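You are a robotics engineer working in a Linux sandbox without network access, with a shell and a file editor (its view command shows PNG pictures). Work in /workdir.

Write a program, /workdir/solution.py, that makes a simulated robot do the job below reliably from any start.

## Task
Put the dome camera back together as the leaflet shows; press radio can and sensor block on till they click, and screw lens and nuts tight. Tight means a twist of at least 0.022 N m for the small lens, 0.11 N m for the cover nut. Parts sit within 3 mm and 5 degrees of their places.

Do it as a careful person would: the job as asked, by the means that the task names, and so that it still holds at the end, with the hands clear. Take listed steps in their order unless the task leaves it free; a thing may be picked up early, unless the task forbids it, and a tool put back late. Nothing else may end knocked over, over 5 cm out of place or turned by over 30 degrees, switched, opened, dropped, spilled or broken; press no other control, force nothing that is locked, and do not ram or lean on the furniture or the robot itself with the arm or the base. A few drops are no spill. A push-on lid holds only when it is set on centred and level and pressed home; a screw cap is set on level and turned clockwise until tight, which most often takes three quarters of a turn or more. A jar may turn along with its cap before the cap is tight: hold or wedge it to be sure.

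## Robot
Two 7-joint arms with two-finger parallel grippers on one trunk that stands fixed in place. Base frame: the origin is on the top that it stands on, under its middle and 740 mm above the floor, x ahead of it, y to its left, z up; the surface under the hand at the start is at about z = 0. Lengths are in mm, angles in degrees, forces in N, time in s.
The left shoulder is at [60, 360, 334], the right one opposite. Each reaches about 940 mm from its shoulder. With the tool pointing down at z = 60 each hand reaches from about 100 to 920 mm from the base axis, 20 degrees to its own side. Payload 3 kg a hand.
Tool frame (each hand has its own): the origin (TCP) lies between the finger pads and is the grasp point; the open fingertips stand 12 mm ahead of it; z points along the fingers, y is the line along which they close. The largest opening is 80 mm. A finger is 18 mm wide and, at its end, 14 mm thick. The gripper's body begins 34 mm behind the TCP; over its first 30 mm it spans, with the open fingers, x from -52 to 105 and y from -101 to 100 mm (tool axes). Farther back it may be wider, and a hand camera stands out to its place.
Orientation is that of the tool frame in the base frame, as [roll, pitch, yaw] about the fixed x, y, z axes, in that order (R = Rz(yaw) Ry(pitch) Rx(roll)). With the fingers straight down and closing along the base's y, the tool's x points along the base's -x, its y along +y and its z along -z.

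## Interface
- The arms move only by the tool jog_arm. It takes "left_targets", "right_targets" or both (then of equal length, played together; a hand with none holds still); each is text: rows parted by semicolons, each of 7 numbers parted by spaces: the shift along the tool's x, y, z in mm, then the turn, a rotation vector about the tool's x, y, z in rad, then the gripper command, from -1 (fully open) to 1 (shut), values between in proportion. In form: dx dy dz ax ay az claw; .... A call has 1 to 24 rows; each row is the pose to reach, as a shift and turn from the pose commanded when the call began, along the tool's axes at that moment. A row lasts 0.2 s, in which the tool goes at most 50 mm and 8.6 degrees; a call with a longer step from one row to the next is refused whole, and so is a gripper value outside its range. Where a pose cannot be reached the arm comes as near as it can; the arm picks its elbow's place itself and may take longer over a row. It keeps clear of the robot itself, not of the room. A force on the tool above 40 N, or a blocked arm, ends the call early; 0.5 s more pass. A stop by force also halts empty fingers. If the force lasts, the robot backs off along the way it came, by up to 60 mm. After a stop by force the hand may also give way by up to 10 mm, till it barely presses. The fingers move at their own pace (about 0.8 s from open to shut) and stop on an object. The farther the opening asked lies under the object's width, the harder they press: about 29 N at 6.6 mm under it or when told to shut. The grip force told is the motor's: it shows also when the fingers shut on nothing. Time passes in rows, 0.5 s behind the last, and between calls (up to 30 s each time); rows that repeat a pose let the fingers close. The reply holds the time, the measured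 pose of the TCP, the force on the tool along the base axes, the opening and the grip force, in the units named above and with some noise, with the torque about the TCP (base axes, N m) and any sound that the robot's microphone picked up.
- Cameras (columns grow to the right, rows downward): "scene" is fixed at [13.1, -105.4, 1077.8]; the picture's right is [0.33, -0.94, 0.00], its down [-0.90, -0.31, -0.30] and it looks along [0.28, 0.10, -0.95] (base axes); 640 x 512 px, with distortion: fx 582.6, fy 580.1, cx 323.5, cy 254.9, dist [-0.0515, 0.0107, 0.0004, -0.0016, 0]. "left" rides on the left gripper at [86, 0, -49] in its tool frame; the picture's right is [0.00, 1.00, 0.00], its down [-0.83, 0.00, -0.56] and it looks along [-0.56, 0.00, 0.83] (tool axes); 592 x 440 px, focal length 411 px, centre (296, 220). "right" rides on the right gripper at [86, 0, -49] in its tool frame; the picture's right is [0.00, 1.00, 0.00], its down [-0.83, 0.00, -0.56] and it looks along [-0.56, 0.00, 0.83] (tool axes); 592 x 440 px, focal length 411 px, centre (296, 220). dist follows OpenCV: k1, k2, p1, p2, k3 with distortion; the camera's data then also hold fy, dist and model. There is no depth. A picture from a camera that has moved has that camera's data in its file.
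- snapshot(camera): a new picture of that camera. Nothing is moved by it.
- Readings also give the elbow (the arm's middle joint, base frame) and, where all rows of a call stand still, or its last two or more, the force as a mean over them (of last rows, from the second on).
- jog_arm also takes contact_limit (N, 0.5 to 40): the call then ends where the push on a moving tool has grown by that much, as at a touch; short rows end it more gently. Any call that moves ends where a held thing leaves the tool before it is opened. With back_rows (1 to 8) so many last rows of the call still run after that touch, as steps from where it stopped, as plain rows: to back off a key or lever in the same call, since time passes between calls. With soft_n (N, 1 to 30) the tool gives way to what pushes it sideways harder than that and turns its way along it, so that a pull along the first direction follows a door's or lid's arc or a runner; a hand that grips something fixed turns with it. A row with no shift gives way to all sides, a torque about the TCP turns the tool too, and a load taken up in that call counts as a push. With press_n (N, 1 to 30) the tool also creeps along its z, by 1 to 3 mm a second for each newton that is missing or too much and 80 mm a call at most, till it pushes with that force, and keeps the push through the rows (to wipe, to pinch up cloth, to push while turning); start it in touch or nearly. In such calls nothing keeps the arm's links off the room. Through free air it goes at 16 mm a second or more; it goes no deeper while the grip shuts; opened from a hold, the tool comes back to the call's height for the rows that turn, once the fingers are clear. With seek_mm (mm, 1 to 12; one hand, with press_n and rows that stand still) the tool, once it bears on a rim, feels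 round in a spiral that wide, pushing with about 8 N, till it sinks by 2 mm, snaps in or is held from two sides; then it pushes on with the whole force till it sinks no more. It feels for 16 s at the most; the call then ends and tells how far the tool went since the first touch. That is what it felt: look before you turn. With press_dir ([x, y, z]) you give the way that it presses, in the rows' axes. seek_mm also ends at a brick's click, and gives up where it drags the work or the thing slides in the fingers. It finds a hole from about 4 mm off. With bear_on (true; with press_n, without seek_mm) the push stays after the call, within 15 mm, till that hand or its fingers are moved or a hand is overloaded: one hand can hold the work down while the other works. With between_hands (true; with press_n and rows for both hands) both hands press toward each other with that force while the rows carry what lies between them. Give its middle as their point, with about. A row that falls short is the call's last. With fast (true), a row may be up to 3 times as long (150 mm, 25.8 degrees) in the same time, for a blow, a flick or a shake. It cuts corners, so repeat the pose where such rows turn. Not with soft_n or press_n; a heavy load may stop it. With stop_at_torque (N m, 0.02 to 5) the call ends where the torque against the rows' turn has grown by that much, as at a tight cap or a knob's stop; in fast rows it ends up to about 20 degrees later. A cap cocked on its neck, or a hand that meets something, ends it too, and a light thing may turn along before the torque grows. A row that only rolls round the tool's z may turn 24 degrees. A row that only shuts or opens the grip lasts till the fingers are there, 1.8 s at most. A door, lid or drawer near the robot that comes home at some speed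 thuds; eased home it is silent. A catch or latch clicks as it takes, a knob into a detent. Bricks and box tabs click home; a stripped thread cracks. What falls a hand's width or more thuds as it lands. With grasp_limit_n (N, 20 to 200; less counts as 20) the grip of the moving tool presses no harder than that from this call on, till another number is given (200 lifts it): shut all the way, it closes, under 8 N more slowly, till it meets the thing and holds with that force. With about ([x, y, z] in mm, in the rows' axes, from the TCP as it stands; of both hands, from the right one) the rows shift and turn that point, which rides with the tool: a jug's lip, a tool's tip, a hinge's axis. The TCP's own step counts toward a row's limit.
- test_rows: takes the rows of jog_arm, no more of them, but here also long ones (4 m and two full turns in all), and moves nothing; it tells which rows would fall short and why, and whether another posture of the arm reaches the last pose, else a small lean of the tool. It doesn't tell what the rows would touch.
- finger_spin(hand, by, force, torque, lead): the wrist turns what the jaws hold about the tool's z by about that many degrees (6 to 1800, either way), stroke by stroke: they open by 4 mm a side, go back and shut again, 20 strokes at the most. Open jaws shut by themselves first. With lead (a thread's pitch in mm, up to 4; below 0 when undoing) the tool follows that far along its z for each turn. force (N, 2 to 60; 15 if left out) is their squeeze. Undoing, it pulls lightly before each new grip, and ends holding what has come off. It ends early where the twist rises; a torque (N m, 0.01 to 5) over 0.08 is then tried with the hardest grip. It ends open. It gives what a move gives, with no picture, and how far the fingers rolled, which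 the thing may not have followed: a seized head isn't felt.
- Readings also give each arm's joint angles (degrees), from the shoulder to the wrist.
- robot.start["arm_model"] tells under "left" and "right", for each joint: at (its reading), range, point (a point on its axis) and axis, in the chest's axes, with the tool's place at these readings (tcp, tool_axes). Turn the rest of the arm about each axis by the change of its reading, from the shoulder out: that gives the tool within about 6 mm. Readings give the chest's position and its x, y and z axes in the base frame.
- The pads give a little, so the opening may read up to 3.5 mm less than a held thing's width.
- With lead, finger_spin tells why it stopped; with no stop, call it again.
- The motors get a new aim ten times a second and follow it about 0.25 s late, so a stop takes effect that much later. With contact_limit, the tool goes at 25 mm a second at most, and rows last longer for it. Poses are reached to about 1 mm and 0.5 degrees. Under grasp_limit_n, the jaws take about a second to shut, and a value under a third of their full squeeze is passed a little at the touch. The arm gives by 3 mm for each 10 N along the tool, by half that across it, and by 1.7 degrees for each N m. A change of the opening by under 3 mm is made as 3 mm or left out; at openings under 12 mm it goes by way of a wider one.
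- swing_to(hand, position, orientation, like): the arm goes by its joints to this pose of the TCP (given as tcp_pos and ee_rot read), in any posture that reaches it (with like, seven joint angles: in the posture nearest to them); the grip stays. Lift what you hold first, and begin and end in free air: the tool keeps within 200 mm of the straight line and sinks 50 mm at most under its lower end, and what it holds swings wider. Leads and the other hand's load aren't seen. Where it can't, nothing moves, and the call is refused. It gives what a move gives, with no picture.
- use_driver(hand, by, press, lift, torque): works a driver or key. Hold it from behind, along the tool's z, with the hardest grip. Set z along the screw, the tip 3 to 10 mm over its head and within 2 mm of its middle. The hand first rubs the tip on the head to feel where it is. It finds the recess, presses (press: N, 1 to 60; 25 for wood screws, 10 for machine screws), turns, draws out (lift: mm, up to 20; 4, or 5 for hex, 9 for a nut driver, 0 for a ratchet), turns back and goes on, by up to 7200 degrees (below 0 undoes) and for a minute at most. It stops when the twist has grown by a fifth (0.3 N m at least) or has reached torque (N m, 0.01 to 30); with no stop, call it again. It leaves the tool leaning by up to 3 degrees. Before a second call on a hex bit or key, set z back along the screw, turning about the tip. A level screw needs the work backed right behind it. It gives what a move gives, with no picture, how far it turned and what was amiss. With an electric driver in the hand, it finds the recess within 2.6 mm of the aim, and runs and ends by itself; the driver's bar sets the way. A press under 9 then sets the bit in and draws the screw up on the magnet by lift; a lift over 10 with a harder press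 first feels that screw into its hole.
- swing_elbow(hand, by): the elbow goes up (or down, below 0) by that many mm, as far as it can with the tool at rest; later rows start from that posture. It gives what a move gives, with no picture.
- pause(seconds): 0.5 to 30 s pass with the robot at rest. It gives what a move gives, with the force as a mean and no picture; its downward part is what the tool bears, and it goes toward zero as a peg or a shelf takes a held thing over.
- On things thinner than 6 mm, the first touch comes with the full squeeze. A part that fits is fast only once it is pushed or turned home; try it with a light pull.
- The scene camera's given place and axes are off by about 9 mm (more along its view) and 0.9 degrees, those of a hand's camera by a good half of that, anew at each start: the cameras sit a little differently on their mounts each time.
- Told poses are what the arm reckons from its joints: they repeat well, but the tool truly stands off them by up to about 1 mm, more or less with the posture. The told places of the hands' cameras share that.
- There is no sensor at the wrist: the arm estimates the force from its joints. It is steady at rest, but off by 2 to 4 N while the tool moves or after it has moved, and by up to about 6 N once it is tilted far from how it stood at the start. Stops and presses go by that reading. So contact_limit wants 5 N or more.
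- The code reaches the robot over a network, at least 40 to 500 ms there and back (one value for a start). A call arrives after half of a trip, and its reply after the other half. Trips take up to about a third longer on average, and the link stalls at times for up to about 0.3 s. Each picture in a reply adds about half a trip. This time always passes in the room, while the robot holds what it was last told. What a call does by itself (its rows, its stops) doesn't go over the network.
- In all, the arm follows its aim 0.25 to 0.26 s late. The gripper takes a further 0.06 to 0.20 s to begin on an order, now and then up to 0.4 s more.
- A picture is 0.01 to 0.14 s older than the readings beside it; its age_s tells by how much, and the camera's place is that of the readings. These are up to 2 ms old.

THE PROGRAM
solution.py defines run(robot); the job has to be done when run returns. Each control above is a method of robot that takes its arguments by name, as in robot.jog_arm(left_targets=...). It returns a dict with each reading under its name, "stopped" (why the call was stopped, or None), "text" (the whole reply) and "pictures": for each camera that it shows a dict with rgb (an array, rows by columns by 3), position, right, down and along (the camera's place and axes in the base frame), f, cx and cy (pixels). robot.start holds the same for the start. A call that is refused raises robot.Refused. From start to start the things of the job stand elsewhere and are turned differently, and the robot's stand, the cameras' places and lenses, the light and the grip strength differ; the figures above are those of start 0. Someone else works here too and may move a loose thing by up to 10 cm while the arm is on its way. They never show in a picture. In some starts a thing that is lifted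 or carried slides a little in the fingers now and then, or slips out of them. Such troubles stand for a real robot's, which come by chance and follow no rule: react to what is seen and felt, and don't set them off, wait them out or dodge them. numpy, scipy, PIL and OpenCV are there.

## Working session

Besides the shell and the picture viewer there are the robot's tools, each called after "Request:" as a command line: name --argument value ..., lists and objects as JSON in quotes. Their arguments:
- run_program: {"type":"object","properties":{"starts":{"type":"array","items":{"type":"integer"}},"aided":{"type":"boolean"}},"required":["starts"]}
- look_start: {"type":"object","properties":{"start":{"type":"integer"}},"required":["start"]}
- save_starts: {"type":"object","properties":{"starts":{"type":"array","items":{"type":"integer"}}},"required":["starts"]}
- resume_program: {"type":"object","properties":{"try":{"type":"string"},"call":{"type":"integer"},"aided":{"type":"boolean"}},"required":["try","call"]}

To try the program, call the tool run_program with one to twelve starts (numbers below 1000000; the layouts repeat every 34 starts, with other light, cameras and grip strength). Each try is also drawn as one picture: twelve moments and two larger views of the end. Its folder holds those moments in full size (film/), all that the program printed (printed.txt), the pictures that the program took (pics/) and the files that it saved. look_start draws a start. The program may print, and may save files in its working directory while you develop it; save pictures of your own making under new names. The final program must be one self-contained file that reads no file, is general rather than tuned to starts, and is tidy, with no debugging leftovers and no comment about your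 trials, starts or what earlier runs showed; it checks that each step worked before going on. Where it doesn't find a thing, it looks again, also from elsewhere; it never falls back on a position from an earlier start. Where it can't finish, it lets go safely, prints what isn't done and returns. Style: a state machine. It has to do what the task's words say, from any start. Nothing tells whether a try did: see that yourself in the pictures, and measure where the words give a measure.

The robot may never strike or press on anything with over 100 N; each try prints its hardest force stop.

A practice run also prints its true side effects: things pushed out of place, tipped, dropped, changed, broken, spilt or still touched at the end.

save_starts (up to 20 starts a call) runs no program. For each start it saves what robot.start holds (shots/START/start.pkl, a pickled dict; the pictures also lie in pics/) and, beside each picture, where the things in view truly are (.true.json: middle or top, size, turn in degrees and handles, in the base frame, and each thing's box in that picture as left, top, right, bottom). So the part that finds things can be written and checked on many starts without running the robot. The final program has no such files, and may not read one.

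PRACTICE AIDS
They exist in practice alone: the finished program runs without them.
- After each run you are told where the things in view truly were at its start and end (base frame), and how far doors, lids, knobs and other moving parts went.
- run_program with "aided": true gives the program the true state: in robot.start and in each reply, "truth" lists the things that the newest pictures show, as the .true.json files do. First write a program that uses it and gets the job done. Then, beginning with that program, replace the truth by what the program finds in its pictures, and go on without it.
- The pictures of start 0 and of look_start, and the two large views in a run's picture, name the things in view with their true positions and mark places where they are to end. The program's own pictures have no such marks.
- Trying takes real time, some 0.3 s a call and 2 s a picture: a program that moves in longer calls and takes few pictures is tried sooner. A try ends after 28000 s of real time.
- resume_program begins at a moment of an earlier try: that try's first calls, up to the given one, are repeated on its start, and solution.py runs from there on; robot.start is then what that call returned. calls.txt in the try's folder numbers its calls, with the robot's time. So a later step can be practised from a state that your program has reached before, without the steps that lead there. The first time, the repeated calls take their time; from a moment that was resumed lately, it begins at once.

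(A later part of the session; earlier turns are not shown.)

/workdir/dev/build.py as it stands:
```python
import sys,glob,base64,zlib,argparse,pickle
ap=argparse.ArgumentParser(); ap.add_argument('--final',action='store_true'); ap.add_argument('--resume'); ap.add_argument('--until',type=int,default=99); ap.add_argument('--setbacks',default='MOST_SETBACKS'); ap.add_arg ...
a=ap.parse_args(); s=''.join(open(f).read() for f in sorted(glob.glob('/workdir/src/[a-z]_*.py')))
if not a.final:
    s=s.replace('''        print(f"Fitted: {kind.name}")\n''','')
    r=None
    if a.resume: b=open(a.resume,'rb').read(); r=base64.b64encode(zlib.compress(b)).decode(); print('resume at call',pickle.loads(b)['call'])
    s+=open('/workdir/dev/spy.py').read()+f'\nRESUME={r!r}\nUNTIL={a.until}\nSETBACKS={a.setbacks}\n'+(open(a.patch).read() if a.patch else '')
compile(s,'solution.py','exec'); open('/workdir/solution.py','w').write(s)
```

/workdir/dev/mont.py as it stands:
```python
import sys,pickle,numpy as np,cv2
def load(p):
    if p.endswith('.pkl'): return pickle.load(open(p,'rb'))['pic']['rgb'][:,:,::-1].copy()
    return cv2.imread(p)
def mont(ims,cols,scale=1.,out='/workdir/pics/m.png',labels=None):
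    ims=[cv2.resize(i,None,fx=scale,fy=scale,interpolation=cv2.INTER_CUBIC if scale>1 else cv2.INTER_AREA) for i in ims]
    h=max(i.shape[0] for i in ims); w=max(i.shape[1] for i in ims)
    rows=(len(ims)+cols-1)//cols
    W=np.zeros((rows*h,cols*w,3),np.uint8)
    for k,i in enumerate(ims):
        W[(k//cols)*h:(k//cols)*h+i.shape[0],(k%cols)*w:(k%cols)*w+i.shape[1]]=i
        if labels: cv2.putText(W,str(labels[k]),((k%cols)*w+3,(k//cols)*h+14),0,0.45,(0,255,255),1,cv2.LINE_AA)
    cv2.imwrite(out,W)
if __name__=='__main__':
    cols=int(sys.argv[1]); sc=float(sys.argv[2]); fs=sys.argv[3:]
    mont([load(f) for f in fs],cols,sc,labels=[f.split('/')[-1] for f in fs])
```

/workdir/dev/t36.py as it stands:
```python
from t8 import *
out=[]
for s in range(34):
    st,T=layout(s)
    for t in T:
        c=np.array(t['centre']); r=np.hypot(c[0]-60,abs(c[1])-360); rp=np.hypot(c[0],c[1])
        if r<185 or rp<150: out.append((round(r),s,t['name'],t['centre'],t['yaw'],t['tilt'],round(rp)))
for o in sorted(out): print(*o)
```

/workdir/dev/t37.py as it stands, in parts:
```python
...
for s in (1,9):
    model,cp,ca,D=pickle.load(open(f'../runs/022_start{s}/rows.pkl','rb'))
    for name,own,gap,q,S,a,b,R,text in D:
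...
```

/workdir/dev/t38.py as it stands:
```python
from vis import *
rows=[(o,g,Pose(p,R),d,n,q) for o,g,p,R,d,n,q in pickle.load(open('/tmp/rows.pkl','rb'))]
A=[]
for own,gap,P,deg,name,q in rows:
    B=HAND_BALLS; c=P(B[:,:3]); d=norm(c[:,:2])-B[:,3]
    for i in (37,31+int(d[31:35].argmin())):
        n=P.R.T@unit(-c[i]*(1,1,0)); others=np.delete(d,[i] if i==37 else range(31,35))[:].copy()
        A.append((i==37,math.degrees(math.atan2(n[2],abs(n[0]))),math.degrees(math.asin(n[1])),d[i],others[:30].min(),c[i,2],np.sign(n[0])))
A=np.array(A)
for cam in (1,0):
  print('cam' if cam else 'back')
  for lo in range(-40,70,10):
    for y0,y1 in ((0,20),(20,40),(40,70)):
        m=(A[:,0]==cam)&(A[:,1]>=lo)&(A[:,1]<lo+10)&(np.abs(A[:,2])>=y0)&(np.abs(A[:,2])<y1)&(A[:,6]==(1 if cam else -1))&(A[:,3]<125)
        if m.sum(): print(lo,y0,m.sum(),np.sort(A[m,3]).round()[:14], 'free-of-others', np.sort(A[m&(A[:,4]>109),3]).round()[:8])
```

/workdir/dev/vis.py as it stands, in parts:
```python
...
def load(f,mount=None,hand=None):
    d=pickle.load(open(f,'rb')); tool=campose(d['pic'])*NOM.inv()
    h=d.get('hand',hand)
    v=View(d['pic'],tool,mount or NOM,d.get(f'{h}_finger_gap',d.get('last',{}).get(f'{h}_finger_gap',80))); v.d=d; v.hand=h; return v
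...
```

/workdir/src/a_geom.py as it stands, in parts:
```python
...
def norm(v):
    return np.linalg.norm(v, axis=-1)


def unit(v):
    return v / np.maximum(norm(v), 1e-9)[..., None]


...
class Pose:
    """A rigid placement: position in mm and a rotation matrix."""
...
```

```bash
cd /workdir/dev; python3 build.py; sed -i 's/022_start/023_start/' t37.py; python3 t37.py; python3 t38.py; python3 t36.py
```

```text
(0, '2', "the arm would meet the robot's body") 447
(1, '2', "the arm would meet the robot's body") 296
(1, '2', 'joint at its end ( is at the shoulder)') 244
(0, '1', 'joint at its end ( is at the shoulder)') 73
(0, '2', 'the arm would meet the other arm') 34
(1, '1', "the arm would meet the robot's body") 25
(0, '1', "the arm would meet the robot's body") 22
(1, '1', 'joint at its end ( is at the shoulder)') 11
right hand would fall short: row 2 (row 2: joint 4 at its end (1 is at the shoulder); short by 123.0 mm and 0.0 degrees; no clear posture reaches the last pose from here)
('back', 1, 0) 73 [31. 33. 35. 38. 38.]
('back', 1, 1) 14 [ 58.  61.  79. 108. 115.]
('back', 2, 0) 7 [37. 37. 38. 40. 43.]
('back', 3, 0) 28 [41. 41. 42. 43. 54.]
('back', 4, 0) 19 [12. 13. 28. 36. 39.]
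('back', 4, 1) 8 [ 79.  82. 100. 118. 118.]
('cam37', 2, 0) 68 [26. 29. 32. 36. 41.]
('cam37', 2, 1) 72 [23. 26. 30. 37. 48.]
('cam37', 3, 0) 13 [29. 30. 31. 34. 36.]
('cam37', 3, 1) 18 [27. 28. 31. 36. 37.]
('cam37', 4, 0) 18 [13. 20. 23. 32. 33.]
('cam37', 4, 1) 31 [ 1.  1. 25. 36. 54.]
('cam37', 5, 0) 25 [-2.  2. 23. 39. 43.]
('cam37', 5, 1) 24 [ 4. 10. 30. 39. 39.]
('fing', 0, 0) 131 [ 11.  16.  28.  35. 101.]
('fing', 0, 1) 87 [10. 13. 23. 30. 80.]
('fing', 1, 0) 25 [34. 34. 36. 40. 42.]
('fing', 1, 1) 13 [34. 34. 36. 37. 51.]
('fing', 2, 0) 24 [37. 39. 41. 42. 43.]
('fing', 2, 1) 19 [36. 39. 42. 67. 69.]
('front', 0, 0) 4 [25. 25. 27. 31. 32.]
('front', 1, 0) 7 [28. 29. 30. 31. 32.]
cam
0 40 1 [122.] free-of-others []
10 20 6 [ 97. 101. 102. 103. 103. 106.] free-of-others [ 97. 101. 102. 103. 103. 106.]
20 0 31 [89. 91. 91. 91. 94. 95. 97. 97. 97. 97. 98. 98. 98. 98.] free-of-others [89. 91. 91. 91. 94. 95. 97. 97.]
20 20 12 [ 67.  98.  98. 101. 101. 102. 102. 102. 103. 107. 113. 113.] free-of-others [ 67.  98.  98. 101. 101. 102. 102. 102.]
20 40 5 [101. 101. 102. 104. 113.] free-of-others [101. 101. 102. 104. 113.]
30 0 66 [57. 57. 60. 60. 60. 60. 61. 61. 61. 63. 63. 64. 64. 65.] free-of-others [57. 57. 60. 60. 60. 60. 61. 61.]
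30 20 19 [65. 69. 72. 78. 79. 79. 94. 95. 95. 96. 96. 96. 97. 97.] free-of-others [65. 69. 72. 78. 79. 79. 94. 95.]
30 40 7 [ 89.  98.  99. 100. 100. 117. 118.] free-of-others [ 89. 100. 100.]
40 0 60 [77. 78. 78. 80. 80. 80. 80. 80. 80. 81. 81. 81. 81. 81.] free-of-others [77. 78. 78. 80. 80. 80. 80. 80.]
40 20 19 [82. 86. 86. 87. 87. 92. 93. 94. 94. 94. 95. 96. 96. 97.] free-of-others [82. 86. 86. 87. 87. 92. 93. 94.]
40 40 5 [ 96.  97.  98.  99. 101.] free-of-others [96. 97. 98. 99.]
50 0 111 [84. 84. 86. 88. 88. 88. 88. 89. 90. 90. 90. 90. 90. 90.] free-of-others [84. 84. 86. 88. 88. 88. 88. 89.]
50 20 46 [92. 92. 92. 93. 93. 94. 94. 94. 94. 95. 95. 95. 95. 95.] free-of-others [92. 92. 92. 93. 93. 94. 94. 94.]
50 40 10 [ 95.  96.  97.  97.  98. 102. 102. 107. 111. 123.] free-of-others [ 95.  96.  97.  97. 102. 107. 111.]
60 0 16 [ 91.  92.  95.  98.  98.  99. 101. 101. 102. 102. 103. 103. 103. 103.] free-of-others [ 91.  92.  95.  98.  98.  99. 101. 101.]
60 20 1 [108.] free-of-others [108.]
60 40 1 [111.] free-of-others []
back
0 0 1 [104.] free-of-others [104.]
0 20 2 [ 84. 105.] free-of-others [105.]
10 0 45 [ 72.  73.  73.  73.  74.  74. 102. 102. 102. 103. 103. 103. 103. 103.] free-of-others [102. 102. 102. 103. 103. 103. 103. 103.]
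10 20 16 [ 76. 104. 104. 104. 104. 104. 105. 105. 105. 105. 105. 105. 105. 105.] free-of-others [104. 104. 104. 104. 104. 105. 105. 105.]
10 40 4 [106. 106. 120. 123.] free-of-others []
20 0 86 [ 87.  88.  88.  89.  94.  95.  95.  99. 100. 102. 102. 103. 103. 103.] free-of-others [87. 88. 88. 89. 94. 95. 95. 99.]
20 20 19 [ 92.  95.  97.  99. 102. 104. 104. 105. 105. 105. 105. 105. 105. 105.] free-of-others [ 95.  97.  99. 102. 104. 105. 105. 105.]
20 40 7 [103. 106. 106. 107. 110. 118. 121.] free-of-others []
30 0 78 [101. 101. 101. 102. 102. 102. 102. 103. 103. 103. 103. 103. 103. 103.] free-of-others [101. 101. 101. 102. 102. 102. 102. 103.]
30 20 16 [104. 104. 105. 105. 105. 105. 105. 106. 106. 106. 107. 107. 108. 108.] free-of-others [104. 104. 105. 105. 105. 105. 105. 106.]
30 40 1 [107.] free-of-others []
40 20 5 [105. 106. 106. 106. 123.] free-of-others [106. 106. 123.]
40 40 1 [115.] free-of-others []
112 18 desiccant block [166.0, 324.0, 6.0] 173.0 0 364
115 17 brass spacer [95.0, -250.0, 10.0] -86.0 0 267
120 23 desiccant block [174.0, 324.0, 9.0] -146.0 90 368
129 31 desiccant block [174.0, 299.0, 6.0] -97.0 0 346
130 13 power board [146.0, 262.0, 7.0] -100.0 0 300
132 8 brass spacer [191.0, 342.0, 18.0] -116.0 0 392
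132 11 cover nut [101.0, -235.0, 7.0] 32.0 0 256
132 29 desiccant block [192.0, 362.0, 14.0] 18.0 0 410
135 3 brass spacer [195.0, 358.0, 18.0] -54.0 0 408
136 32 cover nut [192.0, -326.0, 15.0] -67.0 0 378
138 0 desiccant block [184.0, 299.0, 12.0] -134.0 23 351
140 32 desiccant block [179.0, -287.0, 11.0] 97.0 19 338
141 15 brass spacer [181.0, 288.0, 10.0] 99.0 0 340
141 25 cover nut [200.0, -342.0, 15.0] -55.0 0 396
141 26 cover nut [201.0, -354.0, 15.0] -93.0 0 407
142 7 cover nut [195.0, -315.0, 15.0] 59.0 0 370
142 21 desiccant block [17.0, 225.0, 6.0] 24.0 0 226
144 8 desiccant block [173.0, 271.0, 6.0] -159.0 0 322
145 1 cover nut [149.0, -246.0, 7.0] -133.0 0 288
147 21 power board [181.0, 276.0, 13.0] 128.0 13 330
151 31 cover nut [201.0, -305.0, 15.0] 64.0 0 365
152 16 power board [158.0, -244.0, 7.0] -65.0 0 291
153 7 brass spacer [192.0, 283.0, 18.0] -144.0 0 342
153 11 power board [157.0, 242.0, 7.0] 13.0 0 288
155 16 brass spacer [15.0, 212.0, 10.0] 95.0 0 213
156 5 power board [174.0, -254.0, 12.0] -28.0 11 308
156 16 cover nut [212.0, -326.0, 15.0] -112.0 0 389
158 0 brass spacer [211.0, 405.0, 18.0] -118.0 0 457
159 2 power board [194.0, 274.0, 15.0] 49.0 0 336
159 7 power board [148.0, 228.0, 7.0] -96.0 0 272
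161 8 brass spacer [139.0, 220.0, 10.0] 3.0 0 260
161 33 brass spacer [194.0, 271.0, 18.0] -157.0 0 333
162 31 power board [167.0, 238.0, 11.0] 59.0 10 291
163 18 power board [159.0, 231.0, 7.0] 0.0 0 280
164 20 cover nut [162.0, -231.0, 7.0] -125.0 0 282
165 6 cover nut [220.0, -320.0, 15.0] 85.0 0 388
165 7 brass spacer [221.0, 325.0, 18.0] -76.0 0 393
165 10 power board [183.0, 250.0, 13.0] -127.0 15 310
166 24 cover nut [14.0, -201.0, 7.0] 111.0 0 201
166 28 brass spacer [160.0, 227.0, 10.0] -6.0 0 278
166 33 brass spacer [214.0, 423.0, 18.0] 9.0 0 474
167 3 power board [170.0, 234.0, 7.0] 85.0 0 289
167 30 cover nut [55.0, -193.0, 7.0] 139.0 0 201
168 3 cover nut [86.0, -194.0, 7.0] -64.0 0 212
169 12 desiccant block [153.0, 219.0, 14.0] 71.0 0 267
170 5 brass spacer [160.0, 222.0, 10.0] 36.0 0 274
170 20 brass spacer [110.0, 198.0, 10.0] -152.0 0 227
174 4 brass spacer [117.0, 196.0, 10.0] 151.0 0 228
175 13 desiccant block [137.0, -203.0, 6.0] 165.0 0 245
175 29 brass spacer [234.0, 338.0, 18.0] -178.0 0 411
176 27 brass spacer [221.0, 288.0, 18.0] 59.0 0 363
177 12 brass spacer [210.0, 266.0, 18.0] -74.0 0 339
179 10 brass spacer [231.0, 413.0, 18.0] 65.0 0 473
180 10 desiccant block [231.0, 304.0, 14.0] 79.0 0 382
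181 15 cover nut [228.0, -293.0, 15.0] 90.0 0 371
181 17 infrared ring [195.0, -240.0, 18.0] -90.0 0 309
181 27 power board [181.0, 226.0, 13.0] 52.0 13 290
181 30 infrared ring [195.0, -240.0, 18.0] -90.0 0 309
182 2 brass spacer [174.0, 218.0, 6.0] 91.0 90 279
182 22 brass spacer [219.0, 272.0, 18.0] -30.0 0 349
183 14 brass spacer [206.0, 250.0, 18.0] 118.0 0 324
278 11 desiccant block [112.0, -87.0, 6.0] -127.0 0 142
278 14 desiccant block [110.0, 87.0, 6.0] -42.0 0 140
282 30 brass spacer [19.0, 81.0, 10.0] 53.0 0 83
283 17 desiccant block [98.0, 80.0, 6.0] -121.0 0 127
332 12 brass spacer [121.0, -34.0, 10.0] 17.0 0 126
334 30 power board [131.0, -34.0, 12.0] 75.0 17 135
356 24 cover nut [123.0, -10.0, 7.0] -154.0 0 123
357 25 brass spacer [141.0, 12.0, 10.0] -155.0 0 142
```

```bash
cd /workdir/dev; cat > t39.py <<'E'
from vis import *
from scipy.optimize import least_squares
rows=[(o,g,Pose(p,R),d,n,q) for o,g,p,R,d,n,q in pickle.load(open('/tmp/rows.pkl','rb'))]
rows=[r for r in rows if r[3]<0.5]
print(len(rows))
T={}
for own,gap,P,deg,name,q in rows:
    inward=P.R.T@unit(-P.p*(1,1,0)); pitch=math.degrees(math.asin(P.R[2,0]))
    side=math.degrees(math.asin(inward[1]))
    T.setdefault((round(pitch/6)*6,round(P.p[2])),[]).append((abs(side),norm(P.p[:2]),own))
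for k in sorted(T):
    a=np.array(sorted(T[k]))
    print(k,' '.join('%d:%d%s'%(s,r,'o' if o else '') for s,r,o in a[::max(1,len(a)//9)]))
E
python3 t39.py
```

```text
743
(-36, 14) 0:119 1:130o 3:120 8:120 9:130o 10:121 11:124 15:121o 16:123 21:119 33:132o 36:133 37:129o
(-36, 22) 2:120 5:121 5:122 8:121 10:120 11:124 17:121 23:124 23:128 23:124
(-36, 30) 0:120 4:120 5:120 8:121 11:121 13:124 18:124 19:125 21:124 22:125 26:127 32:130 32:128 35:136 36:133 41:130
(-36, 70) 0:120 0:119 1:119 3:121 5:121 5:118 5:120 7:120 8:120 8:121 11:122 12:122 13:122 14:124 19:124 25:126 38:137o
(-36, 110) 0:145o 0:120 1:144o 2:120 4:116 7:116 9:120 15:122 23:126 36:218
(-30, 14) 1:127 3:128 4:127 7:144o 9:129 12:130 15:126 23:155o 25:124 31:138 44:142
(-30, 22) 0:128 0:126o 1:128 2:128 3:126 6:128 13:129 16:133 19:129 28:133 34:123o 39:132
(-30, 30) 1:126 2:128 3:128 4:125 4:128 4:128 5:127 18:126o 24:134 31:133
(-30, 70) 0:128 2:125 3:128 6:127 9:128 10:137o 13:130 20:125 21:130 22:132 35:140
(-30, 110) 0:118 0:118 1:166o 2:116 13:166o 14:124 22:125 23:125 29:129 54:160
(-24, 14) 0:134 0:133 3:134 5:135 9:134 10:137 12:133 16:173o 23:142 30:144 48:152
(-24, 22) 2:185o 3:133 5:134 5:134 6:134 9:137 9:136 17:132 17:140 25:184o 31:143 44:148
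(-24, 30) 2:134 3:133 5:134 5:133 7:133 8:134 8:136 16:136 27:142 31:137 36:137 42:138
(-24, 70) 0:134 0:134 2:134 2:134 6:133 6:162o 7:136 7:136 8:136 10:134 21:137 23:138 24:142 32:156 47:150
(-24, 110) 1:188o 1:118 2:182o 4:118 7:117 20:196o 24:125 25:127 28:130 30:132 30:196o 33:129 37:160o 38:136
(-12, 14) 0:146 0:145 2:145 2:148 3:146 5:184o 5:146 6:181o 13:149 23:154 27:174o 38:207o
(-12, 22) 1:145 4:217o 4:146 9:148 10:148 21:219o 21:203o 23:210o 27:202o 46:191o 49:165
(-12, 30) 1:145 1:146 2:146 4:146 7:147 8:147 9:149 11:149 14:148 16:144 17:150 33:147 34:148 35:142 39:214o 41:148
(-12, 70) 0:146 1:146 1:145 5:147 6:147 7:149 8:201o 9:145 15:149 20:149 23:149 26:149 36:155
(-12, 110) 0:116 1:115 1:117 3:117 10:117 11:117 11:218o 16:217o 20:120 27:134 27:128
(24, 14) 1:176 3:177 4:175 5:178 7:178 9:178 11:177 11:182o 19:183 22:176o 22:230 35:167o
(24, 22) 2:177 5:176 6:177 8:177o 14:176o 16:177 19:182 22:184 25:184o
(24, 30) 2:176 2:180o 3:177 4:174o 4:176 5:177o 6:177o 9:176o 11:178 20:176 24:173o 29:169 31:168 31:184 44:157
(24, 70) 1:170o 2:168o 4:168o 4:170o 15:174o 21:177 56:166
(24, 110) 0:185o 7:174o 11:180o 29:180o
(36, 14) 0:150o 1:154 2:154 4:153o 5:153o 6:153o 8:152o 10:154 19:153 22:154o 23:152o 55:156o
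(36, 22) 0:149o 5:153o 6:154o 8:154 9:152o 14:153o 16:154o 20:142o 54:155
(36, 30) 0:154 1:152 2:152o 3:153o 4:152o 8:154 10:153 10:154 11:156 12:154o 18:153o 20:154 30:138
(36, 70) 4:120o 6:119o 7:120o 8:121o 9:121o 13:124o 15:122o 21:126 23:128 26:142o 27:133o
(36, 110) 0:117 2:117 5:122o 6:130o 8:121 11:121 15:128o 27:132o 38:138o
(48, 14) 0:132o 1:130o 1:130o 1:132 2:133 3:132o 4:129o 7:134 8:132o 10:133o 11:134 13:132o 15:136o 21:134 43:130o 49:144o
(48, 22) 1:132o 2:133 4:133 6:130o 9:132o 10:134o 11:133o 12:131o 13:132o 16:133o 17:136o 17:136 20:133o 49:142
(48, 30) 0:131 0:130 1:132o 6:133 6:130o 8:134 9:134 10:132o 15:133o 17:133o 20:133o 24:136o 32:134o
(48, 70) 0:117o 1:120 2:121 3:120o 5:120 8:119o 11:123 13:124 17:126 18:124o 22:124o
(48, 110) 1:117 2:119 2:119 8:121 10:122 13:124 23:130 25:126o 28:130 46:134
(54, 14) 0:122o 1:122o 1:120o 2:120o 5:120o 8:120 9:124o 11:124o 13:117o 18:124 18:126o 24:122o 39:124o
(54, 22) 0:121 0:121o 3:120 4:116o 9:123 14:124o 21:125o 23:121o 23:124o 24:122o 38:121o 43:133o 46:128o 52:124o
(54, 30) 0:120o 0:121 0:121 4:120o 7:121o 8:120o 10:119o 15:123 19:125o 19:125 19:125 22:125o 25:124 27:125o
(54, 70) 1:119 2:118o 3:120 3:119o 4:117o 7:121o 8:121 10:124o 11:122 11:122o 12:124o 15:121o 16:125o 26:130o 27:129o 37:138o 38:198
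(54, 110) 1:116o 2:118o 2:121o 8:121o 10:121 11:120 13:117o 17:125o 31:132 39:138
(60, 14) 1:109o 3:109 6:108o 9:111o 14:108 15:112 22:113o 26:113o 28:114 31:120 35:114o 36:122o 42:124o
(60, 22) 0:108o 3:110o 3:109 6:110 11:112 18:113 20:113 22:114o 31:116 36:122o 45:124
(60, 30) 0:118 1:119 4:119o 6:117 8:117o 12:121o 14:124 15:120o 18:120 21:124 22:118 25:127 31:117o
(60, 70) 0:118o 0:117o 2:120o 9:122o 10:121o 11:121o 12:121 18:125 22:130o 23:129o 24:130 56:142o
(60, 110) 0:118o 1:116o 3:117o 7:120o 7:120 9:118o 12:122o 12:121o 20:125o 34:125o
```

```bash
cd /workdir; ls runs/023_start*; grep -n -i "touch" runs/023_start*/printed.txt | head -20; grep -n -i "force" runs/023_start*/calls.txt | head; cat dev/spy.py; cat dev/build.py; cat dev/vis.py
```

```text
runs/023_start1:
calls.txt
film
film.png
log.txt
pics
printed.txt
rows.pkl
solution.py

runs/023_start9:
calls.txt
film
film.png
log.txt
pics
printed.txt
rows.pkl
solution.py
runs/023_start1/printed.txt:1:0 0 25 cam z 52 ball 43 model 12.1 touch 12.3 [-0.4  1.6  1.7] True
runs/023_start1/printed.txt:2:-24 0 25 cam z 12 ball 47 model 13.8 touch 14.7 [-0.9  0.5  0.9] True
runs/023_start1/printed.txt:3:-30 0 25 cam z 1 ball 37 model 19.0 touch 61.5 [-0.4  1.5  1.6] True
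runs/023_start1/printed.txt:4:-36 0 25 cam z -10 ball 37 model 29.7 touch 16.4 [-1.5 -0.1  0.1] True
runs/023_start1/printed.txt:5:-45 0 25 cam z -25 ball 37 model 45.5 touch 33.1 [-1.6  0.1  0.1] True
runs/023_start1/printed.txt:6:-60 0 25 cam z -50 ball 37 model 70.2 touch 59.7 [-1.5 -0.4  1.1] True
runs/023_start1/printed.txt:7:48 0 25 cam z 100 ball 43 model 13.7 touch 14.8 [-2.   0.5  1.6] True
runs/023_start1/printed.txt:8:54 0 25 cam z 102 ball 31 model 16.4 touch 15.5 [-1.9  0.1  1.7] True
runs/023_start1/printed.txt:9:60 0 25 cam z 102 ball 31 model 23.4 touch 22.5 [-1.8 -0.8  0.9] True
runs/023_start1/printed.txt:10:68 0 25 cam z 101 ball 31 model 32.5 touch 31.6 [-2.2  0.4  0.9] True
runs/023_start1/printed.txt:11:0 30 25 cam z 45 ball 50 model 22.2 touch 24.3 [-0.2  1.9  0.8] True
runs/023_start1/printed.txt:12:-30 14 25 cam z 1 ball 54 model 19.0 touch 21.0 [-0.6  1.   1.3] True
runs/023_start1/printed.txt:13:54 14 25 cam z 99 ball 33 model 18.7 touch 20.2 [-2.2 -1.   1.6] True
runs/023_start1/printed.txt:14:0 14 80 cam z 50 ball 50 model 23.9 touch 22.6 [-0.9  1.1  1.8] True
runs/023_start1/printed.txt:15:0 14 25 cam z 50 ball 50 model 17.3 touch 18.4 [-1.4  1.8  1.5] True


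# ======== development only
import pickle, time, traceback, base64, zlib
np.set_printoptions(precision=2, suppress=True, linewidth=200)
_LOG = open('log.txt', 'w'); _N = {'call': 0, 'pic': 0, 'state': '', 't0': time.time()}
def log(*a): print(*a, file=_LOG, flush=True)
def _ps(P): return '%s y%.1f t%.1f' % (P.p.round(2), P.yaw, P.tilt)
_call = Body.call
def call(self, control, **kw):
    try: r = _call(self, control, **kw)
    except Setback as e:
        log('  !!', control, str(e)[:300]); raise
    _N['call'] += 1; L = self.reading
    h = kw.get('hand') or ('left' if 'left_targets' in kw else 'right' if 'right_targets' in kw else _N.get('h', 'left')); _N['h'] = h
    opt = {k: v for k, v in kw.items() if k not in ('hand', 'position', 'like', 'orientation', 'left_targets', 'right_targets')}
    extra = {k: v for k, v in L.items() if v and not k.startswith(('left_', 'right_', 'chest', 'text', 'pictures', 'truth', 'clock', 'left joints', 'right joints', 'stops so', 'hardest'))}
    H = self.hands[h == 'right']
    log('  #%d %.1f %s %s %s p%s r%s F%s T%s g%s/%s %s' % (_N['call'], L['clock'], control[:5], h[0], opt or '', H.pose.p.round(1), L[h + '_ee_rot'], L[h + '_wrist_force'], L[h + '_torque'], L[h + '_finger_gap'], L[h + '_gripper_force'], extra or ''))
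    if control == 'finger_spin' or 'seek_mm' in kw: log('     TEXT', ' | '.join(l for l in L['text'].split('\n') if not l.startswith(('left_', 'right_', 'chest', 'clock')))[:600])
    return r
Body.call = call
def picture(self, camera):
    r = self.robot.snapshot(camera=camera); _N['call'] += 1; _N['truth'] = r.get('truth'); _N['picture'] = r['pictures'][camera]
    return r['pictures'][camera]
Body.picture = picture
_look = Hand.look
def look(self):
    v = _look(self); _N['pic'] += 1; J = _N['job']
    def th(t): return t and (t.kind.name, t.pose.p, t.pose.R, t.score)
    pickle.dump(dict(pic=_N['picture'], tool=(v.tool.p, v.tool.R), mount=(self.mount.p, self.mount.R), cast=self.cast, gap=self.gap, hand=self.name, state=_N['state'], truth=_N['truth'],
                     held=th(self.held), thing=th(J.thing), fitted=[th(t) for t in J.room.fitted], loose=[th(t) for t in J.room.loose], board=J.room.board.p, step=len(STEPS) - len(J.steps)), open('v%03d.pkl' % _N['pic'], 'wb'))
    log('  PIC v%03d' % _N['pic']); return v
Hand.look = look
def _wrap(owner, name, show):
    f = getattr(owner, name) if not isinstance(owner, dict) else owner[name]
    def g(*a, **k):
        r = f(*a, **k); show(r, *a, **k); return r
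    g.__name__ = name
    setattr(owner, name, g) if not isinstance(owner, dict) else owner.__setitem__(name, g)
_wrap(globals(), 'calibrated', lambda r, *a: log('  cal', r[0].p, np.degrees(rotvec(r[0].R @ GIVEN_MOUNT.R.T)), _ps(r[1]), round(r[2], 2)))
_wrap(globals(), 'find_base', lambda r, *a: log('  base', r[0], r[1] and r[1].p))
_wrap(globals(), 'identify', lambda r, k, v, *a: log('  identify', k.name, len(v), _ps(r.pose), round(r.score, 2)))
_wrap(Job, 'recognised', lambda r, s, t: log('  recognised', r, t.kind.name, _ps(t.pose), round(t.score, 2)))
_wrap(Job, 'scan', lambda r, s, *a, **k: log('  loose', [(t.kind.name.split()[0][:3] + t.kind.name.split()[-1][:3], *t.middle[:2].round().astype(int).tolist(), round(t.pose.tilt), round(t.score, 2)) for t in s.room.loose]))
_wrap(Grasps, 'plan', lambda r, *a: log('  plan', r and (r.hand.name, r.direct, round(r.cost), round(r.width, 1), round(r.pick.cost), r.pick.pose.p, r.pick.pose.R[:, 2], round(r.put.cost), r.put.pose.p, r.put.pose.R[:, 2])))
_wrap(globals(), 'sighting', lambda f, kind, view, pose, o: log('   sight', kind.name, 'd', (f.pose.p - pose.p)[:2], round(wrap(f.pose.yaw - pose.yaw), 1), 'sup %.2f n%d' % (f.support, f.count), 'at', _ps(f.pose)))
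_sh = Job.sight_held
def sight_held(self, view, hand):
    before = hand.held.pose; _N['fits'] = []; r = _sh(self, view, hand); f = max(_N['fits'], key=lambda f: f.support)
    log('   held', r, 'd', hand.held.pose.p - before.p, 'sup %.2f n%d' % (f.support, f.count)); return r
Job.sight_held = sight_held
_fit = Fit.__init__
def fit(self, *a, **k):
    _fit(self, *a, **k); _N['fits'] = _N.get('fits', [])[-20:] + [self]
Fit.__init__ = fit
_wrap(globals(), 'found_over', lambda r, place, step, *a: log('   found', _ps(place.inv() * r.pose), round(r.score, 2), [(t['centre'], t['yaw'], t['tilt'], t.get('foot_top_z')) for t in (_N['truth'] or []) if (step.kind.name.split()[-1] in t['name'] or t['name'] == 'dome base') and norm(np.array(t['centre'][:2]) - place.p[:2]) < 70]))
_wrap(Job, 'sink', lambda r, s: log('   sink', r, 'height %.1f' % s.height(), 'miss', (s.hand.pose.p - s.seat().p)[:2]))
_wrap(Job, 'bare', lambda r, s, *a: log('   bare', r))
_wrap(Pilot, 'route', lambda r, s, h, g: len(r) > 1 and log('   via', r[0].round(), 'from', h.q.round(), 'to', g.round()))
def _pack(J):
    def th(t): return t and (t.kind.name, t.pose.p, t.pose.R, t.score)
    return dict(n=len(J.steps), board=J.room.board.p, fitted=[th(t) for t in J.room.fitted], loose=[th(t) for t in J.room.loose],
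                hands=[(h.mount.p, h.mount.R, h.cast, h.offset, h.bias, h.opening) for h in J.body.hands], model=_N['model'], call=_N['call'])
def _unpack(J, d):
    K = {k.name: k for k in (BASE, *[s.kind for s in STEPS])}
    def th(t): return Thing(K[t[0]], Pose(t[1], Rotation.from_matrix(t[2]).as_matrix()), t[3])
    J.steps = J.steps[len(J.steps) - d['n']:]; J.room.board = Pose(d['board']); J.room.fitted = [th(t) for t in d['fitted']]; J.room.loose = [th(t) for t in d['loose']]; J.uncalibrated = []
    for h, (p, R, h.cast, h.offset, h.bias, h.opening) in zip(J.body.hands, d['hands']): h.mount = Pose(p, R); h.biases = [h.bias] * 5
    _N['call'] = d['call']
def run(robot):
    d = RESUME and pickle.loads(zlib.decompress(base64.b64decode(RESUME)))
    if d: robot.start['arm_model'] = d['model']
    _N['model'] = robot.start['arm_model']; J = _N['job'] = Job(robot)
    if d: _unpack(J, d)
    state = J.choose if d else J.wake; first = True
    if 'patch' in globals(): patch(J)
    while state:
        name = _N['state'] = state.__name__; log('%s [%s] real %.0f' % (name.upper(), J.steps[0].kind.name if J.steps else '', time.time() - _N['t0']))
        if name == 'choose':
            if not any(h.held for h in J.body.hands): pickle.dump(_pack(J), open('state%02d.pkl' % (len(STEPS) - len(J.steps)), 'wb')) if first or _N.get('n') != len(J.steps) else None
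            first = False; _N['n'] = len(J.steps)
            if len(STEPS) - len(J.steps) >= UNTIL: break
        try: state = state()
        except Setback as e:
            print('Setback in', name, J.steps[0].kind.name if J.steps else '', ':', str(e)[:110]); log('  SETBACK', e); J.attempt.setbacks += 1
            state = J.recover
        except Exception:
            print(traceback.format_exc()[-700:]); log(traceback.format_exc()); break
        if J.steps and J.attempt.setbacks >= SETBACKS or J.attempt.setbacks > MOST_SETBACKS + 6: break
    print('done %d, calls %d, pics %d, clock %.0f, real %.0f' % (len(STEPS) - len(J.steps), _N['call'], _N['pic'], J.body.reading['clock'], time.time() - _N['t0']))
import sys,glob,base64,zlib,argparse,pickle
ap=argparse.ArgumentParser(); ap.add_argument('--final',action='store_true'); ap.add_argument('--resume'); ap.add_argument('--until',type=int,default=99); ap.add_argument('--setbacks',default='MOST_SETBACKS'); ap.add_argument('--patch')
a=ap.parse_args(); s=''.join(open(f).read() for f in sorted(glob.glob('/workdir/src/[a-z]_*.py')))
if not a.final:
    s=s.replace('''        print(f"Fitted: {kind.name}")\n''','')
    r=None
    if a.resume: b=open(a.resume,'rb').read(); r=base64.b64encode(zlib.compress(b)).decode(); print('resume at call',pickle.loads(b)['call'])
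    s+=open('/workdir/dev/spy.py').read()+f'\nRESUME={r!r}\nUNTIL={a.until}\nSETBACKS={a.setbacks}\n'+(open(a.patch).read() if a.patch else '')
compile(s,'solution.py','exec'); open('/workdir/solution.py','w').write(s)
import pickle,sys,glob,time
for f in sorted(glob.glob('/workdir/src/[a-i]_*.py')): exec(open(f).read())
sys.path.insert(0,'/workdir/dev')
from mont import mont
np.set_printoptions(precision=2,suppress=True,linewidth=170)
def campose(p): return Pose(p['position'],Rotation.from_matrix(np.c_[p['right'],p['down'],p['along']]).as_matrix())
_a=math.atan2(0.5624,0.8269)
NOM=Pose((86,0,-49),np.c_[Y,(-math.cos(_a),0,-math.sin(_a)),(-math.sin(_a),0,math.cos(_a))])
def load(f,mount=None,hand=None):
    d=pickle.load(open(f,'rb')); tool=campose(d['pic'])*NOM.inv()
    h=d.get('hand',hand)
    v=View(d['pic'],tool,mount or NOM,d.get(f'{h}_finger_gap',d.get('last',{}).get(f'{h}_finger_gap',80))); v.d=d; v.hand=h; return v
def draw(v,items,sc=3,crop=None,others=()):
    im=cv2.resize(np.clip(v.image[:,:,::-1]*min(2.5,max(1,110/v.image.mean())),0,255).astype(np.uint8),None,fx=sc,fy=sc,interpolation=cv2.INTER_CUBIC)
    allp=[]
    for shape,pose in items:
        rows=v.outline(shape,pose,others); uv=v.project(pose(rows[:,:3])); allp.append(uv)
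        for u in uv: cv2.circle(im,tuple(np.round(((u+0.5)*sc-0.5)*8).astype(int)),8,(0,0,255),-1,cv2.LINE_AA,3)
    if crop:
        uv=np.vstack(allp) if allp and len(np.vstack(allp)) else np.array([[296,220]]); c=((uv.min(0)+uv.max(0))/2*sc).astype(int); h=crop//2
        im=cv2.copyMakeBorder(im,h,h,h,h,0)[c[1]:c[1]+crop,c[0]:c[0]+crop]
    return im
def geofit(make,par,free,views,poses,reaches=(4,3,2,2,1.5),extra=None):
    """offline: fit the shape's dimensions and a 6-dof pose for each view"""
    par=dict(par); poses=list(poses)
    for reach in reaches:
        Js=[];O=[];W=[]; n=len(free)
        for k,v in enumerate(views):
            eye=poses[k].inv()(v.camera.p); step=3*norm(eye)/v.f
            def rows(p): return np.vstack([r for pc in make(**p) for r in pc.edges(eye,step)])
            r0=rows(par); ok=v.shows(poses[k](r0[:,:3]))&~hidden_by(make(**par),r0[:,:3],eye)
            ic=v.camera.inv()*poses[k]; s,al,ac=v.edge_frames(r0[ok],ic); o,c=v.match(s,al,ac,r0[ok,6],reach)
            J=np.zeros((ok.sum(),n+6*len(views)+6))
            for i,name in enumerate(free):
                r1=rows({**par,name:par[name]+1e-5})
                if len(r1)==len(r0): J[:,i]=dot(v.pixels(ic(r1[ok,:3]))-s,ac)/1e-5
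            for i in range(6):
                J[:,n+6*k+i]=J[:,-6+i]=dot(v.project(poses[k].nudged(1e-5*np.eye(6)[i])(r0[ok,:3]))-s,ac)/1e-5
            Js.append(J);O.append(o);W.append(edge_weight(c))
        J=np.vstack(Js);o=np.concatenate(O);w=np.concatenate(W)
        pr=np.diag(1/np.r_[np.full(n,1.5),np.tile([.15,.15,.15,.0005,.0005,.0005],len(views)),extra if extra is not None else [3,3,1e-4,1e-6,1e-6,.05]]**2); st=np.zeros(J.shape[1])
        for sc in (reach,reach/2,reach/3,reach/4):
            t=w/(1+((o-J@st)/sc)**2)**2; st=np.linalg.solve((J.T*t)@J+pr,(J.T*t)@o)
        for i,name in enumerate(free): par[name]+=st[i]
        poses=[p.nudged(st[n+6*k:n+6*k+6]+st[-6:]) for k,p in enumerate(poses)]
    print('support',np.mean(w*(np.abs(o-J@st)<1)).round(2),{k:round(float(x),2) for k,x in par.items()})
    return par,poses
KINDS=tuple(dict.fromkeys(s.kind for s in STEPS)); KN={k.name:k for k in (BASE,*KINDS)}
def th(t): return t and Thing(KN[t[0]],Pose(t[1],t[2]),t[3])
def loadv(f):
    d=pickle.load(open(f,'rb')); v=View(d['pic'],Pose(*d['tool']),Pose(*d['mount']),d['gap'],d['cast']); v.d=d
    v.held=th(d['held']); v.thing=th(d['thing']); v.room=Room(); v.room.board=Pose(d['board']); v.room.fitted=[th(t) for t in d['fitted']]; v.room.loose=[th(t) for t in d['loose']]
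    return v
def ps(P): return '%s y%.1f t%.1f' % (P.p.round(2), P.yaw, P.tilt)
```

```bash
cd /workdir; grep -n "contact_limit\|40\b.*force\|stopped" runs/023_start1/log.txt | cut -c1-330 | sed -n 1,8p; grep -n -B5 -A4 "61\.5\]" runs/023_start1/log.txt | cut -c1-360 | head -30; tail -5 runs/023_start1/printed.txt
```

```text
10:  #10 17.2 jog_a l {'contact_limit': 5} p[469.9 430.3  12.5] r[-179.7, -0.3, 179.7] F[-0.3, 1.3, 2.8] T[-0.11, -0.19, 0.14] g25.4/0.1 {'stopped': "stopped in row 10 (left hand): the force on the tool changed by as much as was asked; the commanded pose now lies on the row's line, as far along as the tool got", 'stopped in row 
16:  #16 27.7 jog_a l {'contact_limit': 5} p[470.2 430.6  14.8] r[179.9, 23.7, -180.0] F[-0.8, 0.5, 1.0] T[0.02, -0.16, 0.09] g25.4/0.0 {'stopped': 'stopped in row 10 (left hand): the force on the tool passed its limit at 40 N (the readings are from after the stop); the commanded pose is now the measured one', 'stopped in row 10
22:  #22 36.6 jog_a l {'contact_limit': 5} p[471.  430.4  75. ] r[-179.8, 29.3, -179.9] F[-0.8, 2.0, 0.1] T[-0.24, -0.1, 0.08] g25.4/0.1 {'left hand out of reach, approached as far as the arm can': 'row 6 (row 6: joint 6 at its end (1 is at the shoulder); short by 3.0 mm and 1.0 degrees)'}
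23:  #23 38.4 jog_a l {'contact_limit': 5} p[471.4 430.7  68. ] r[-179.8, 29.2, -179.9] F[0.5, 1.6, 1.0] T[-0.1, -0.01, 0.04] g25.4/0.1 {'left hand out of reach, approached as far as the arm can': 'row 6 (row 6: joint 6 at its end (1 is at the shoulder); short by 3.0 mm and 1.0 degrees)'}
24:  #24 40.2 jog_a l {'contact_limit': 5} p[472.5 431.1  61.5] r[-179.5, 28.6, -179.8] F[-0.3, 1.4, 1.6] T[-0.12, 0.11, 0.06] g25.4/0.1 {'left hand out of reach, approached as far as the arm can': 'row 6 (row 6: joint 6 at its end (1 is at the shoulder); short by 3.0 mm and 1.0 degrees)'}
30:  #30 54.2 jog_a l {'contact_limit': 5} p[470.  429.9  16.4] r[-179.8, 36.0, -0.2] F[-1.5, -0.1, 0.1] T[-0.08, -0.19, 0.09] g25.4/0.0 {'stopped': "stopped in row 18 (left hand): the force on the tool changed by as much as was asked; the commanded pose now lies on the row's line, as far along as the tool got", 'stopped in row 
36:  #36 64.6 jog_a l {'contact_limit': 5} p[470.2 430.5  33. ] r[-180.0, 45.1, -0.2] F[-1.8, 0.1, 0.3] T[-0.17, -0.16, 0.23] g25.4/0.0 {'stopped': "stopped in row 18 (left hand): the force on the tool changed by as much as was asked; the commanded pose now lies on the row's line, as far along as the tool got", 'stopped in row 1
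42:  #42 74.4 jog_a l {'contact_limit': 5} p[470.8 430.2  59.7] r[179.8, 60.0, -30.5] F[-1.7, -0.2, 0.8] T[-0.11, -0.33, -0.04] g25.4/0.1 {'stopped': "stopped in row 16 (left hand): the force on the tool changed by as much as was asked; the commanded pose now lies on the row's line, as far along as the tool got", 'stopped in row
19-  #19 32.5 swing l  p[470.4 430.  139.7] r[179.9, 30.0, -180.0] F[-0.5, -1.6, 0.5] T[0.17, -0.13, 0.11] g25.4/0.0 
20-  #20 33.3 jog_a l  p[470.5 430.1 139.7] r[-180.0, 29.9, -180.0] F[-0.6, -0.5, 0.4] T[0.09, -0.16, 0.09] g25.4/0.0 
21-  #21 34.8 jog_a l  p[470.3 429.6  81.1] r[-180.0, 29.9, -180.0] F[-1.1, 1.6, 0.6] T[-0.12, -0.18, -0.06] g25.4/0.1 {'left hand out of reach, approached as far as the arm can': 'row 4 (row 4: joint 6 at its end (1 is at the shoulder); short by 14.0 mm and 0.0 degrees)'}
22-  #22 36.6 jog_a l {'contact_limit': 5} p[471.  430.4  75. ] r[-179.8, 29.3, -179.9] F[-0.8, 2.0, 0.1] T[-0.24, -0.1, 0.08] g25.4/0.1 {'left hand out of reach, approached as far as the arm can': 'row 6 (row 6: joint 6 at its end (1 is at the shoulder); short by 3.0 mm and 1.0 degrees)'}
23-  #23 38.4 jog_a l {'contact_limit': 5} p[471.4 430.7  68. ] r[-179.8, 29.2, -179.9] F[0.5, 1.6, 1.0] T[-0.1, -0.01, 0.04] g25.4/0.1 {'left hand out of reach, approached as far as the arm can': 'row 6 (row 6: joint 6 at its end (1 is at the shoulder); short by 3.0 mm and 1.0 degrees)'}
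24:  #24 40.2 jog_a l {'contact_limit': 5} p[472.5 431.1  61.5] r[-179.5, 28.6, -179.8] F[-0.3, 1.4, 1.6] T[-0.12, 0.11, 0.06] g25.4/0.1 {'left hand out of reach, approached as far as the arm can': 'row 6 (row 6: joint 6 at its end (1 is at the shoulder); short by 3.0 mm and 1.0 degrees)'}
25:  #25 41.3 pause l {'seconds': 0.5} p[472.4 431.2  61.5] r[-179.5, 28.6, -179.8] F[-0.4, 1.5, 1.6] T[-0.13, 0.11, 0.08] g25.4/0.1 
26-  #26 42.5 jog_a l  p[470.  430.3 140.7] r[179.9, 29.9, 179.8] F[-0.2, 0.1, 0.2] T[0.02, -0.04, 0.07] g25.4/0.0 
27-  #27 47.7 swing l  p[469.9 430.  139.8] r[-179.8, 35.9, 0.3] F[-2.4, 0.9, -0.4] T[-0.13, -0.26, 0.2] g25.4/0.0 
28-  #28 48.5 jog_a l  p[469.9 430.  139.7] r[-179.8, 35.9, 0.3] F[-2.4, 0.9, -0.4] T[-0.12, -0.26, 0.19] g25.4/0.0 
29-  #29 50.1 jog_a l  p[470.  429.9  41.4] r[179.6, 36.3, -0.5] F[-2.2, -0.2, 0.1] T[-0.15, -0.16, 0.08] g25.4/0.2 
--
80-  #80 136.9 pause l {'seconds': 0.5} p[471.1 429.7  21. ] r[-164.2, 28.9, 7.8] F[-0.6, 1.0, 1.3] T[-0.11, -0.16, 0.07] g25.4/0.2 
81-  #81 138.3 jog_a l  p[468.9 429.9 139.4] r[-163.7, 29.0, 8.2] F[-1.7, 0.1, -0.9] T[-0.15, -0.15, -0.01] g25.4/0.1 
82-  #82 142.8 swing l  p[470.4 429.9 139.8] r[-157.3, -51.6, 162.0] F[-1.7, -0.3, -0.4] T[-0.17, -0.09, 0.14] g25.4/0.0 
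83-  #83 143.6 jog_a l  p[470.4 429.9 139.9] r[-157.2, -51.6, 161.9] F[-1.6, -0.3, -0.5] T[-0.17, -0.1, 0.15] g25.4/0.1 
84-  #84 145.4 jog_a l  p[469.6 430.2  31.1] r[-157.0, -51.9, 161.4] F[-3.0, -0.8, 0.0] T[-0.03, -0.18, 0.16] g25.4/0.1 
85:  #85 147.7 jog_a l {'contact_limit': 5} p[469.7 430.   20.2] r[-157.1, -51.8, 161.5] F[-2.1, -0.9, 1.8] T[0.05, -0.13, 0.15] g25.3/0.1 {'stopped': "stopped in row 9 (left hand): the force on the tool changed by as much as was asked; the commanded pose now lies on the row's line, as far along as the tool got", 'stopped in row 9 (left hand)': "the force on
86:  #86 148.8 pause l {'seconds': 0.5} p[469.7 430.   20.2] r[-157.1, -51.8, 161.5] F[-2.2, -1.0, 1.6] T[0.04, -0.14, 0.16] g25.3/0.1 
87-  #87 150.3 jog_a l  p[469.  430.3 140.5] r[-157.2, -51.7, 161.6] F[-0.9, -0.8, -1.6] T[-0.1, 0.1, 0.02] g25.4/0.0 
88-  #88 153.7 swing l  p[469.7 430.4 139.8] r[-166.1, 0.0, 179.8] F[0.2, 0.7, 0.8] T[-0.02, 0.14, 0.12] g25.4/0.0 
89-  #89 155.1 jog_a l  p[469.8 430.4 139.7] r[-166.0, 0.0, 179.8] F[0.2, 0.7, 0.8] T[-0.01, 0.15, 0.13] g80.0/0.0 
90-  #90 156.9 jog_a l  p[470.3 429.6  36.1] r[-165.9, -0.2, -179.7] F[-1.2, 1.3, 1.4] T[-0.17, -0.15, 0.37] g80.0/0.0 
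-30 14 25 cam z 1 ball 54 model 19.0 touch 21.0 [-0.6  1.   1.3] True
54 14 25 cam z 99 ball 33 model 18.7 touch 20.2 [-2.2 -1.   1.6] True
0 14 80 cam z 50 ball 50 model 23.9 touch 22.6 [-0.9  1.1  1.8] True
0 14 25 cam z 50 ball 50 model 17.3 touch 18.4 [-1.4  1.8  1.5] True
576 551.2909915447235
```

```bash
cd /workdir; sed -n 16p runs/023_start1/log.txt; grep -l "passed its limit" runs/*/log.txt; grep -h -o "passed its limit at [0-9.]* N" runs/*/log.txt | sort | uniq -c; grep -n "passed its limit" runs/0{1,2}*/log.txt | cut -c1-230 | head -20; cat dev/ed.py
```

```text
  #16 27.7 jog_a l {'contact_limit': 5} p[470.2 430.6  14.8] r[179.9, 23.7, -180.0] F[-0.8, 0.5, 1.0] T[0.02, -0.16, 0.09] g25.4/0.0 {'stopped': 'stopped in row 10 (left hand): the force on the tool passed its limit at 40 N (the readings are from after the stop); the commanded pose is now the measured one', 'stopped in row 10 (left hand)': 'the force on the tool passed its limit at 40 N (the readings are from after the stop); the commanded pose is now the measured one'}
runs/017_start1/log.txt
runs/018_start22/log.txt
runs/021_start9/log.txt
runs/023_start1/log.txt
     20 passed its limit at 40 N
      2 passed its limit at 41 N
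      2 passed its limit at 42 N
      4 passed its limit at 44 N
      2 passed its limit at 47 N
runs/017_start1/log.txt:503:  #608 990.0 jog_a r {'contact_limit': 6.0} p[ 299.5 -154.9   69.1] r[179.9, 0.2, -150.5] F[-1.0, 0.8, -3.1] T[0.03, -0.12, -0.02] g59.2/30.9 {'stopped': 'stopped in row 24 (right hand): the force on th
runs/018_start22/log.txt:423:  #281 464.8 jog_a r {'contact_limit': 6.0} p[ 264.1 -104.7   39. ] r[179.7, 0.0, -29.4] F[-1.0, -0.5, -0.2] T[0.06, -0.2, -0.14] g11.2/34.1 {'stopped': 'stopped in row 9 (right hand): the force on the
runs/021_start9/log.txt:125:  #113 244.7 jog_a r  p[ 318.3 -242.2   65.4] r[-179.9, -36.2, -35.8] F[1.7, 0.2, 1.0] T[-0.32, 0.45, 0.0] g29.6/0.1 {'stopped': 'stopped in row 4 (right hand): the force on the tool passed its limit at
runs/021_start9/log.txt:126:  #114 245.8 jog_a r  p[ 312.8 -243.8   62.4] r[-179.9, -36.2, -35.8] F[2.8, 0.4, 1.1] T[-0.35, 0.58, -0.17] g29.6/0.0 {'stopped': 'stopped in row 3 (right hand): the force on the tool passed its limit 
runs/021_start9/log.txt:127:  #115 247.6 jog_a r  p[ 281.8 -257.8   57.1] r[180.0, -36.7, -35.5] F[2.2, 0.4, 5.3] T[-0.2, 0.41, -0.16] g29.6/0.1 {'stopped': 'stopped in row 7 (right hand): the force on the tool passed its limit at
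runs/021_start9/log.txt:129:  #117 249.6 jog_a r  p[ 268.4 -263.4   56.7] r[-179.8, -36.7, -35.5] F[2.4, 0.5, 2.3] T[-0.27, 0.41, -0.07] g29.6/0.1 {'stopped': 'stopped in row 2 (right hand): the force on the tool passed its limit 
runs/021_start9/log.txt:242:  #221 452.9 jog_a r  p[ 258.3 -327.6   63.4] r[-178.9, 0.0, -20.7] F[1.9, 0.9, 1.1] T[-0.18, 0.29, -0.07] g29.6/0.0 {'stopped': 'stopped in row 5 (right hand): the force on the tool passed its limit at
runs/021_start9/log.txt:248:  #227 466.5 jog_a r  p[ 318.  -215.    55.5] r[179.9, -12.0, -176.3] F[1.5, 0.4, 2.5] T[-0.29, 0.26, -0.05] g29.9/0.2 {'stopped': 'stopped in row 3 (right hand): the force on the tool passed its limit 
runs/021_start9/log.txt:249:  #228 468.8 jog_a r  p[ 309.5 -220.3   55.1] r[-179.2, -11.4, -176.1] F[-0.5, 1.9, 3.2] T[-0.3, 0.12, -0.13] g29.6/0.1 {'stopped': 'stopped in row 5 (right hand): the force on the tool passed its limit
runs/021_start9/log.txt:250:  #229 470.2 jog_a r  p[ 297.1 -227.9   55.1] r[-179.1, -10.3, -176.0] F[1.7, 1.3, 4.2] T[-0.35, 0.32, -0.06] g29.6/0.1 {'stopped': 'stopped in row 5 (right hand): the force on the tool passed its limit
runs/021_start9/log.txt:252:  #231 472.4 jog_a r  p[ 287.  -233.9   54.7] r[-178.7, -9.8, -175.8] F[1.4, 0.3, 5.3] T[-0.39, 0.15, -0.01] g29.9/0.5 {'stopped': 'stopped in row 2 (right hand): the force on the tool passed its limit 
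runs/021_start9/log.txt:470:  #425 805.1 jog_a l  p[ 339.5 -254.5   53.7] r[179.0, -12.4, -100.1] F[0.6, 2.5, 5.3] T[-0.01, 0.13, 0.0] g30.3/0.0 {'stopped': 'stopped in row 3 (left hand): the force on the tool passed its limit at 
runs/021_start9/log.txt:471:  #426 807.5 jog_a l  p[ 293.1 -273.    54.6] r[-179.7, -12.1, -100.1] F[1.1, 0.7, 6.3] T[-0.05, -0.04, 0.06] g30.3/0.0 {'stopped': 'stopped in row 10 (left hand): the force on the tool passed its limit
runs/021_start9/log.txt:472:  #427 808.7 jog_a l  p[ 287.4 -275.    55.5] r[-179.9, -12.1, -99.8] F[-0.4, -0.2, 4.1] T[0.03, -0.12, 0.23] g30.3/0.2 {'stopped': 'stopped in row 3 (left hand): the force on the tool passed its limit 
runs/023_start1/log.txt:16:  #16 27.7 jog_a l {'contact_limit': 5} p[470.2 430.6  14.8] r[179.9, 23.7, -180.0] F[-0.8, 0.5, 1.0] T[0.02, -0.16, 0.09] g25.4/0.0 {'stopped': 'stopped in row 10 (left hand): the force on the tool pass
def sub(f,a,b,n=1):
    f='/workdir/src/'+f; s=open(f).read(); assert s.count(a)>=1,(f,a)
    assert n==0 or s.count(a)==n,(f,a,s.count(a)); open(f,'w').write(s.replace(a,b))
def between(f,a,b,new):
    f='/workdir/src/'+f; s=open(f).read(); i=s.index(a); j=s.index(b,i+1); open(f,'w').write(s[:i]+new+s[j:])
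```

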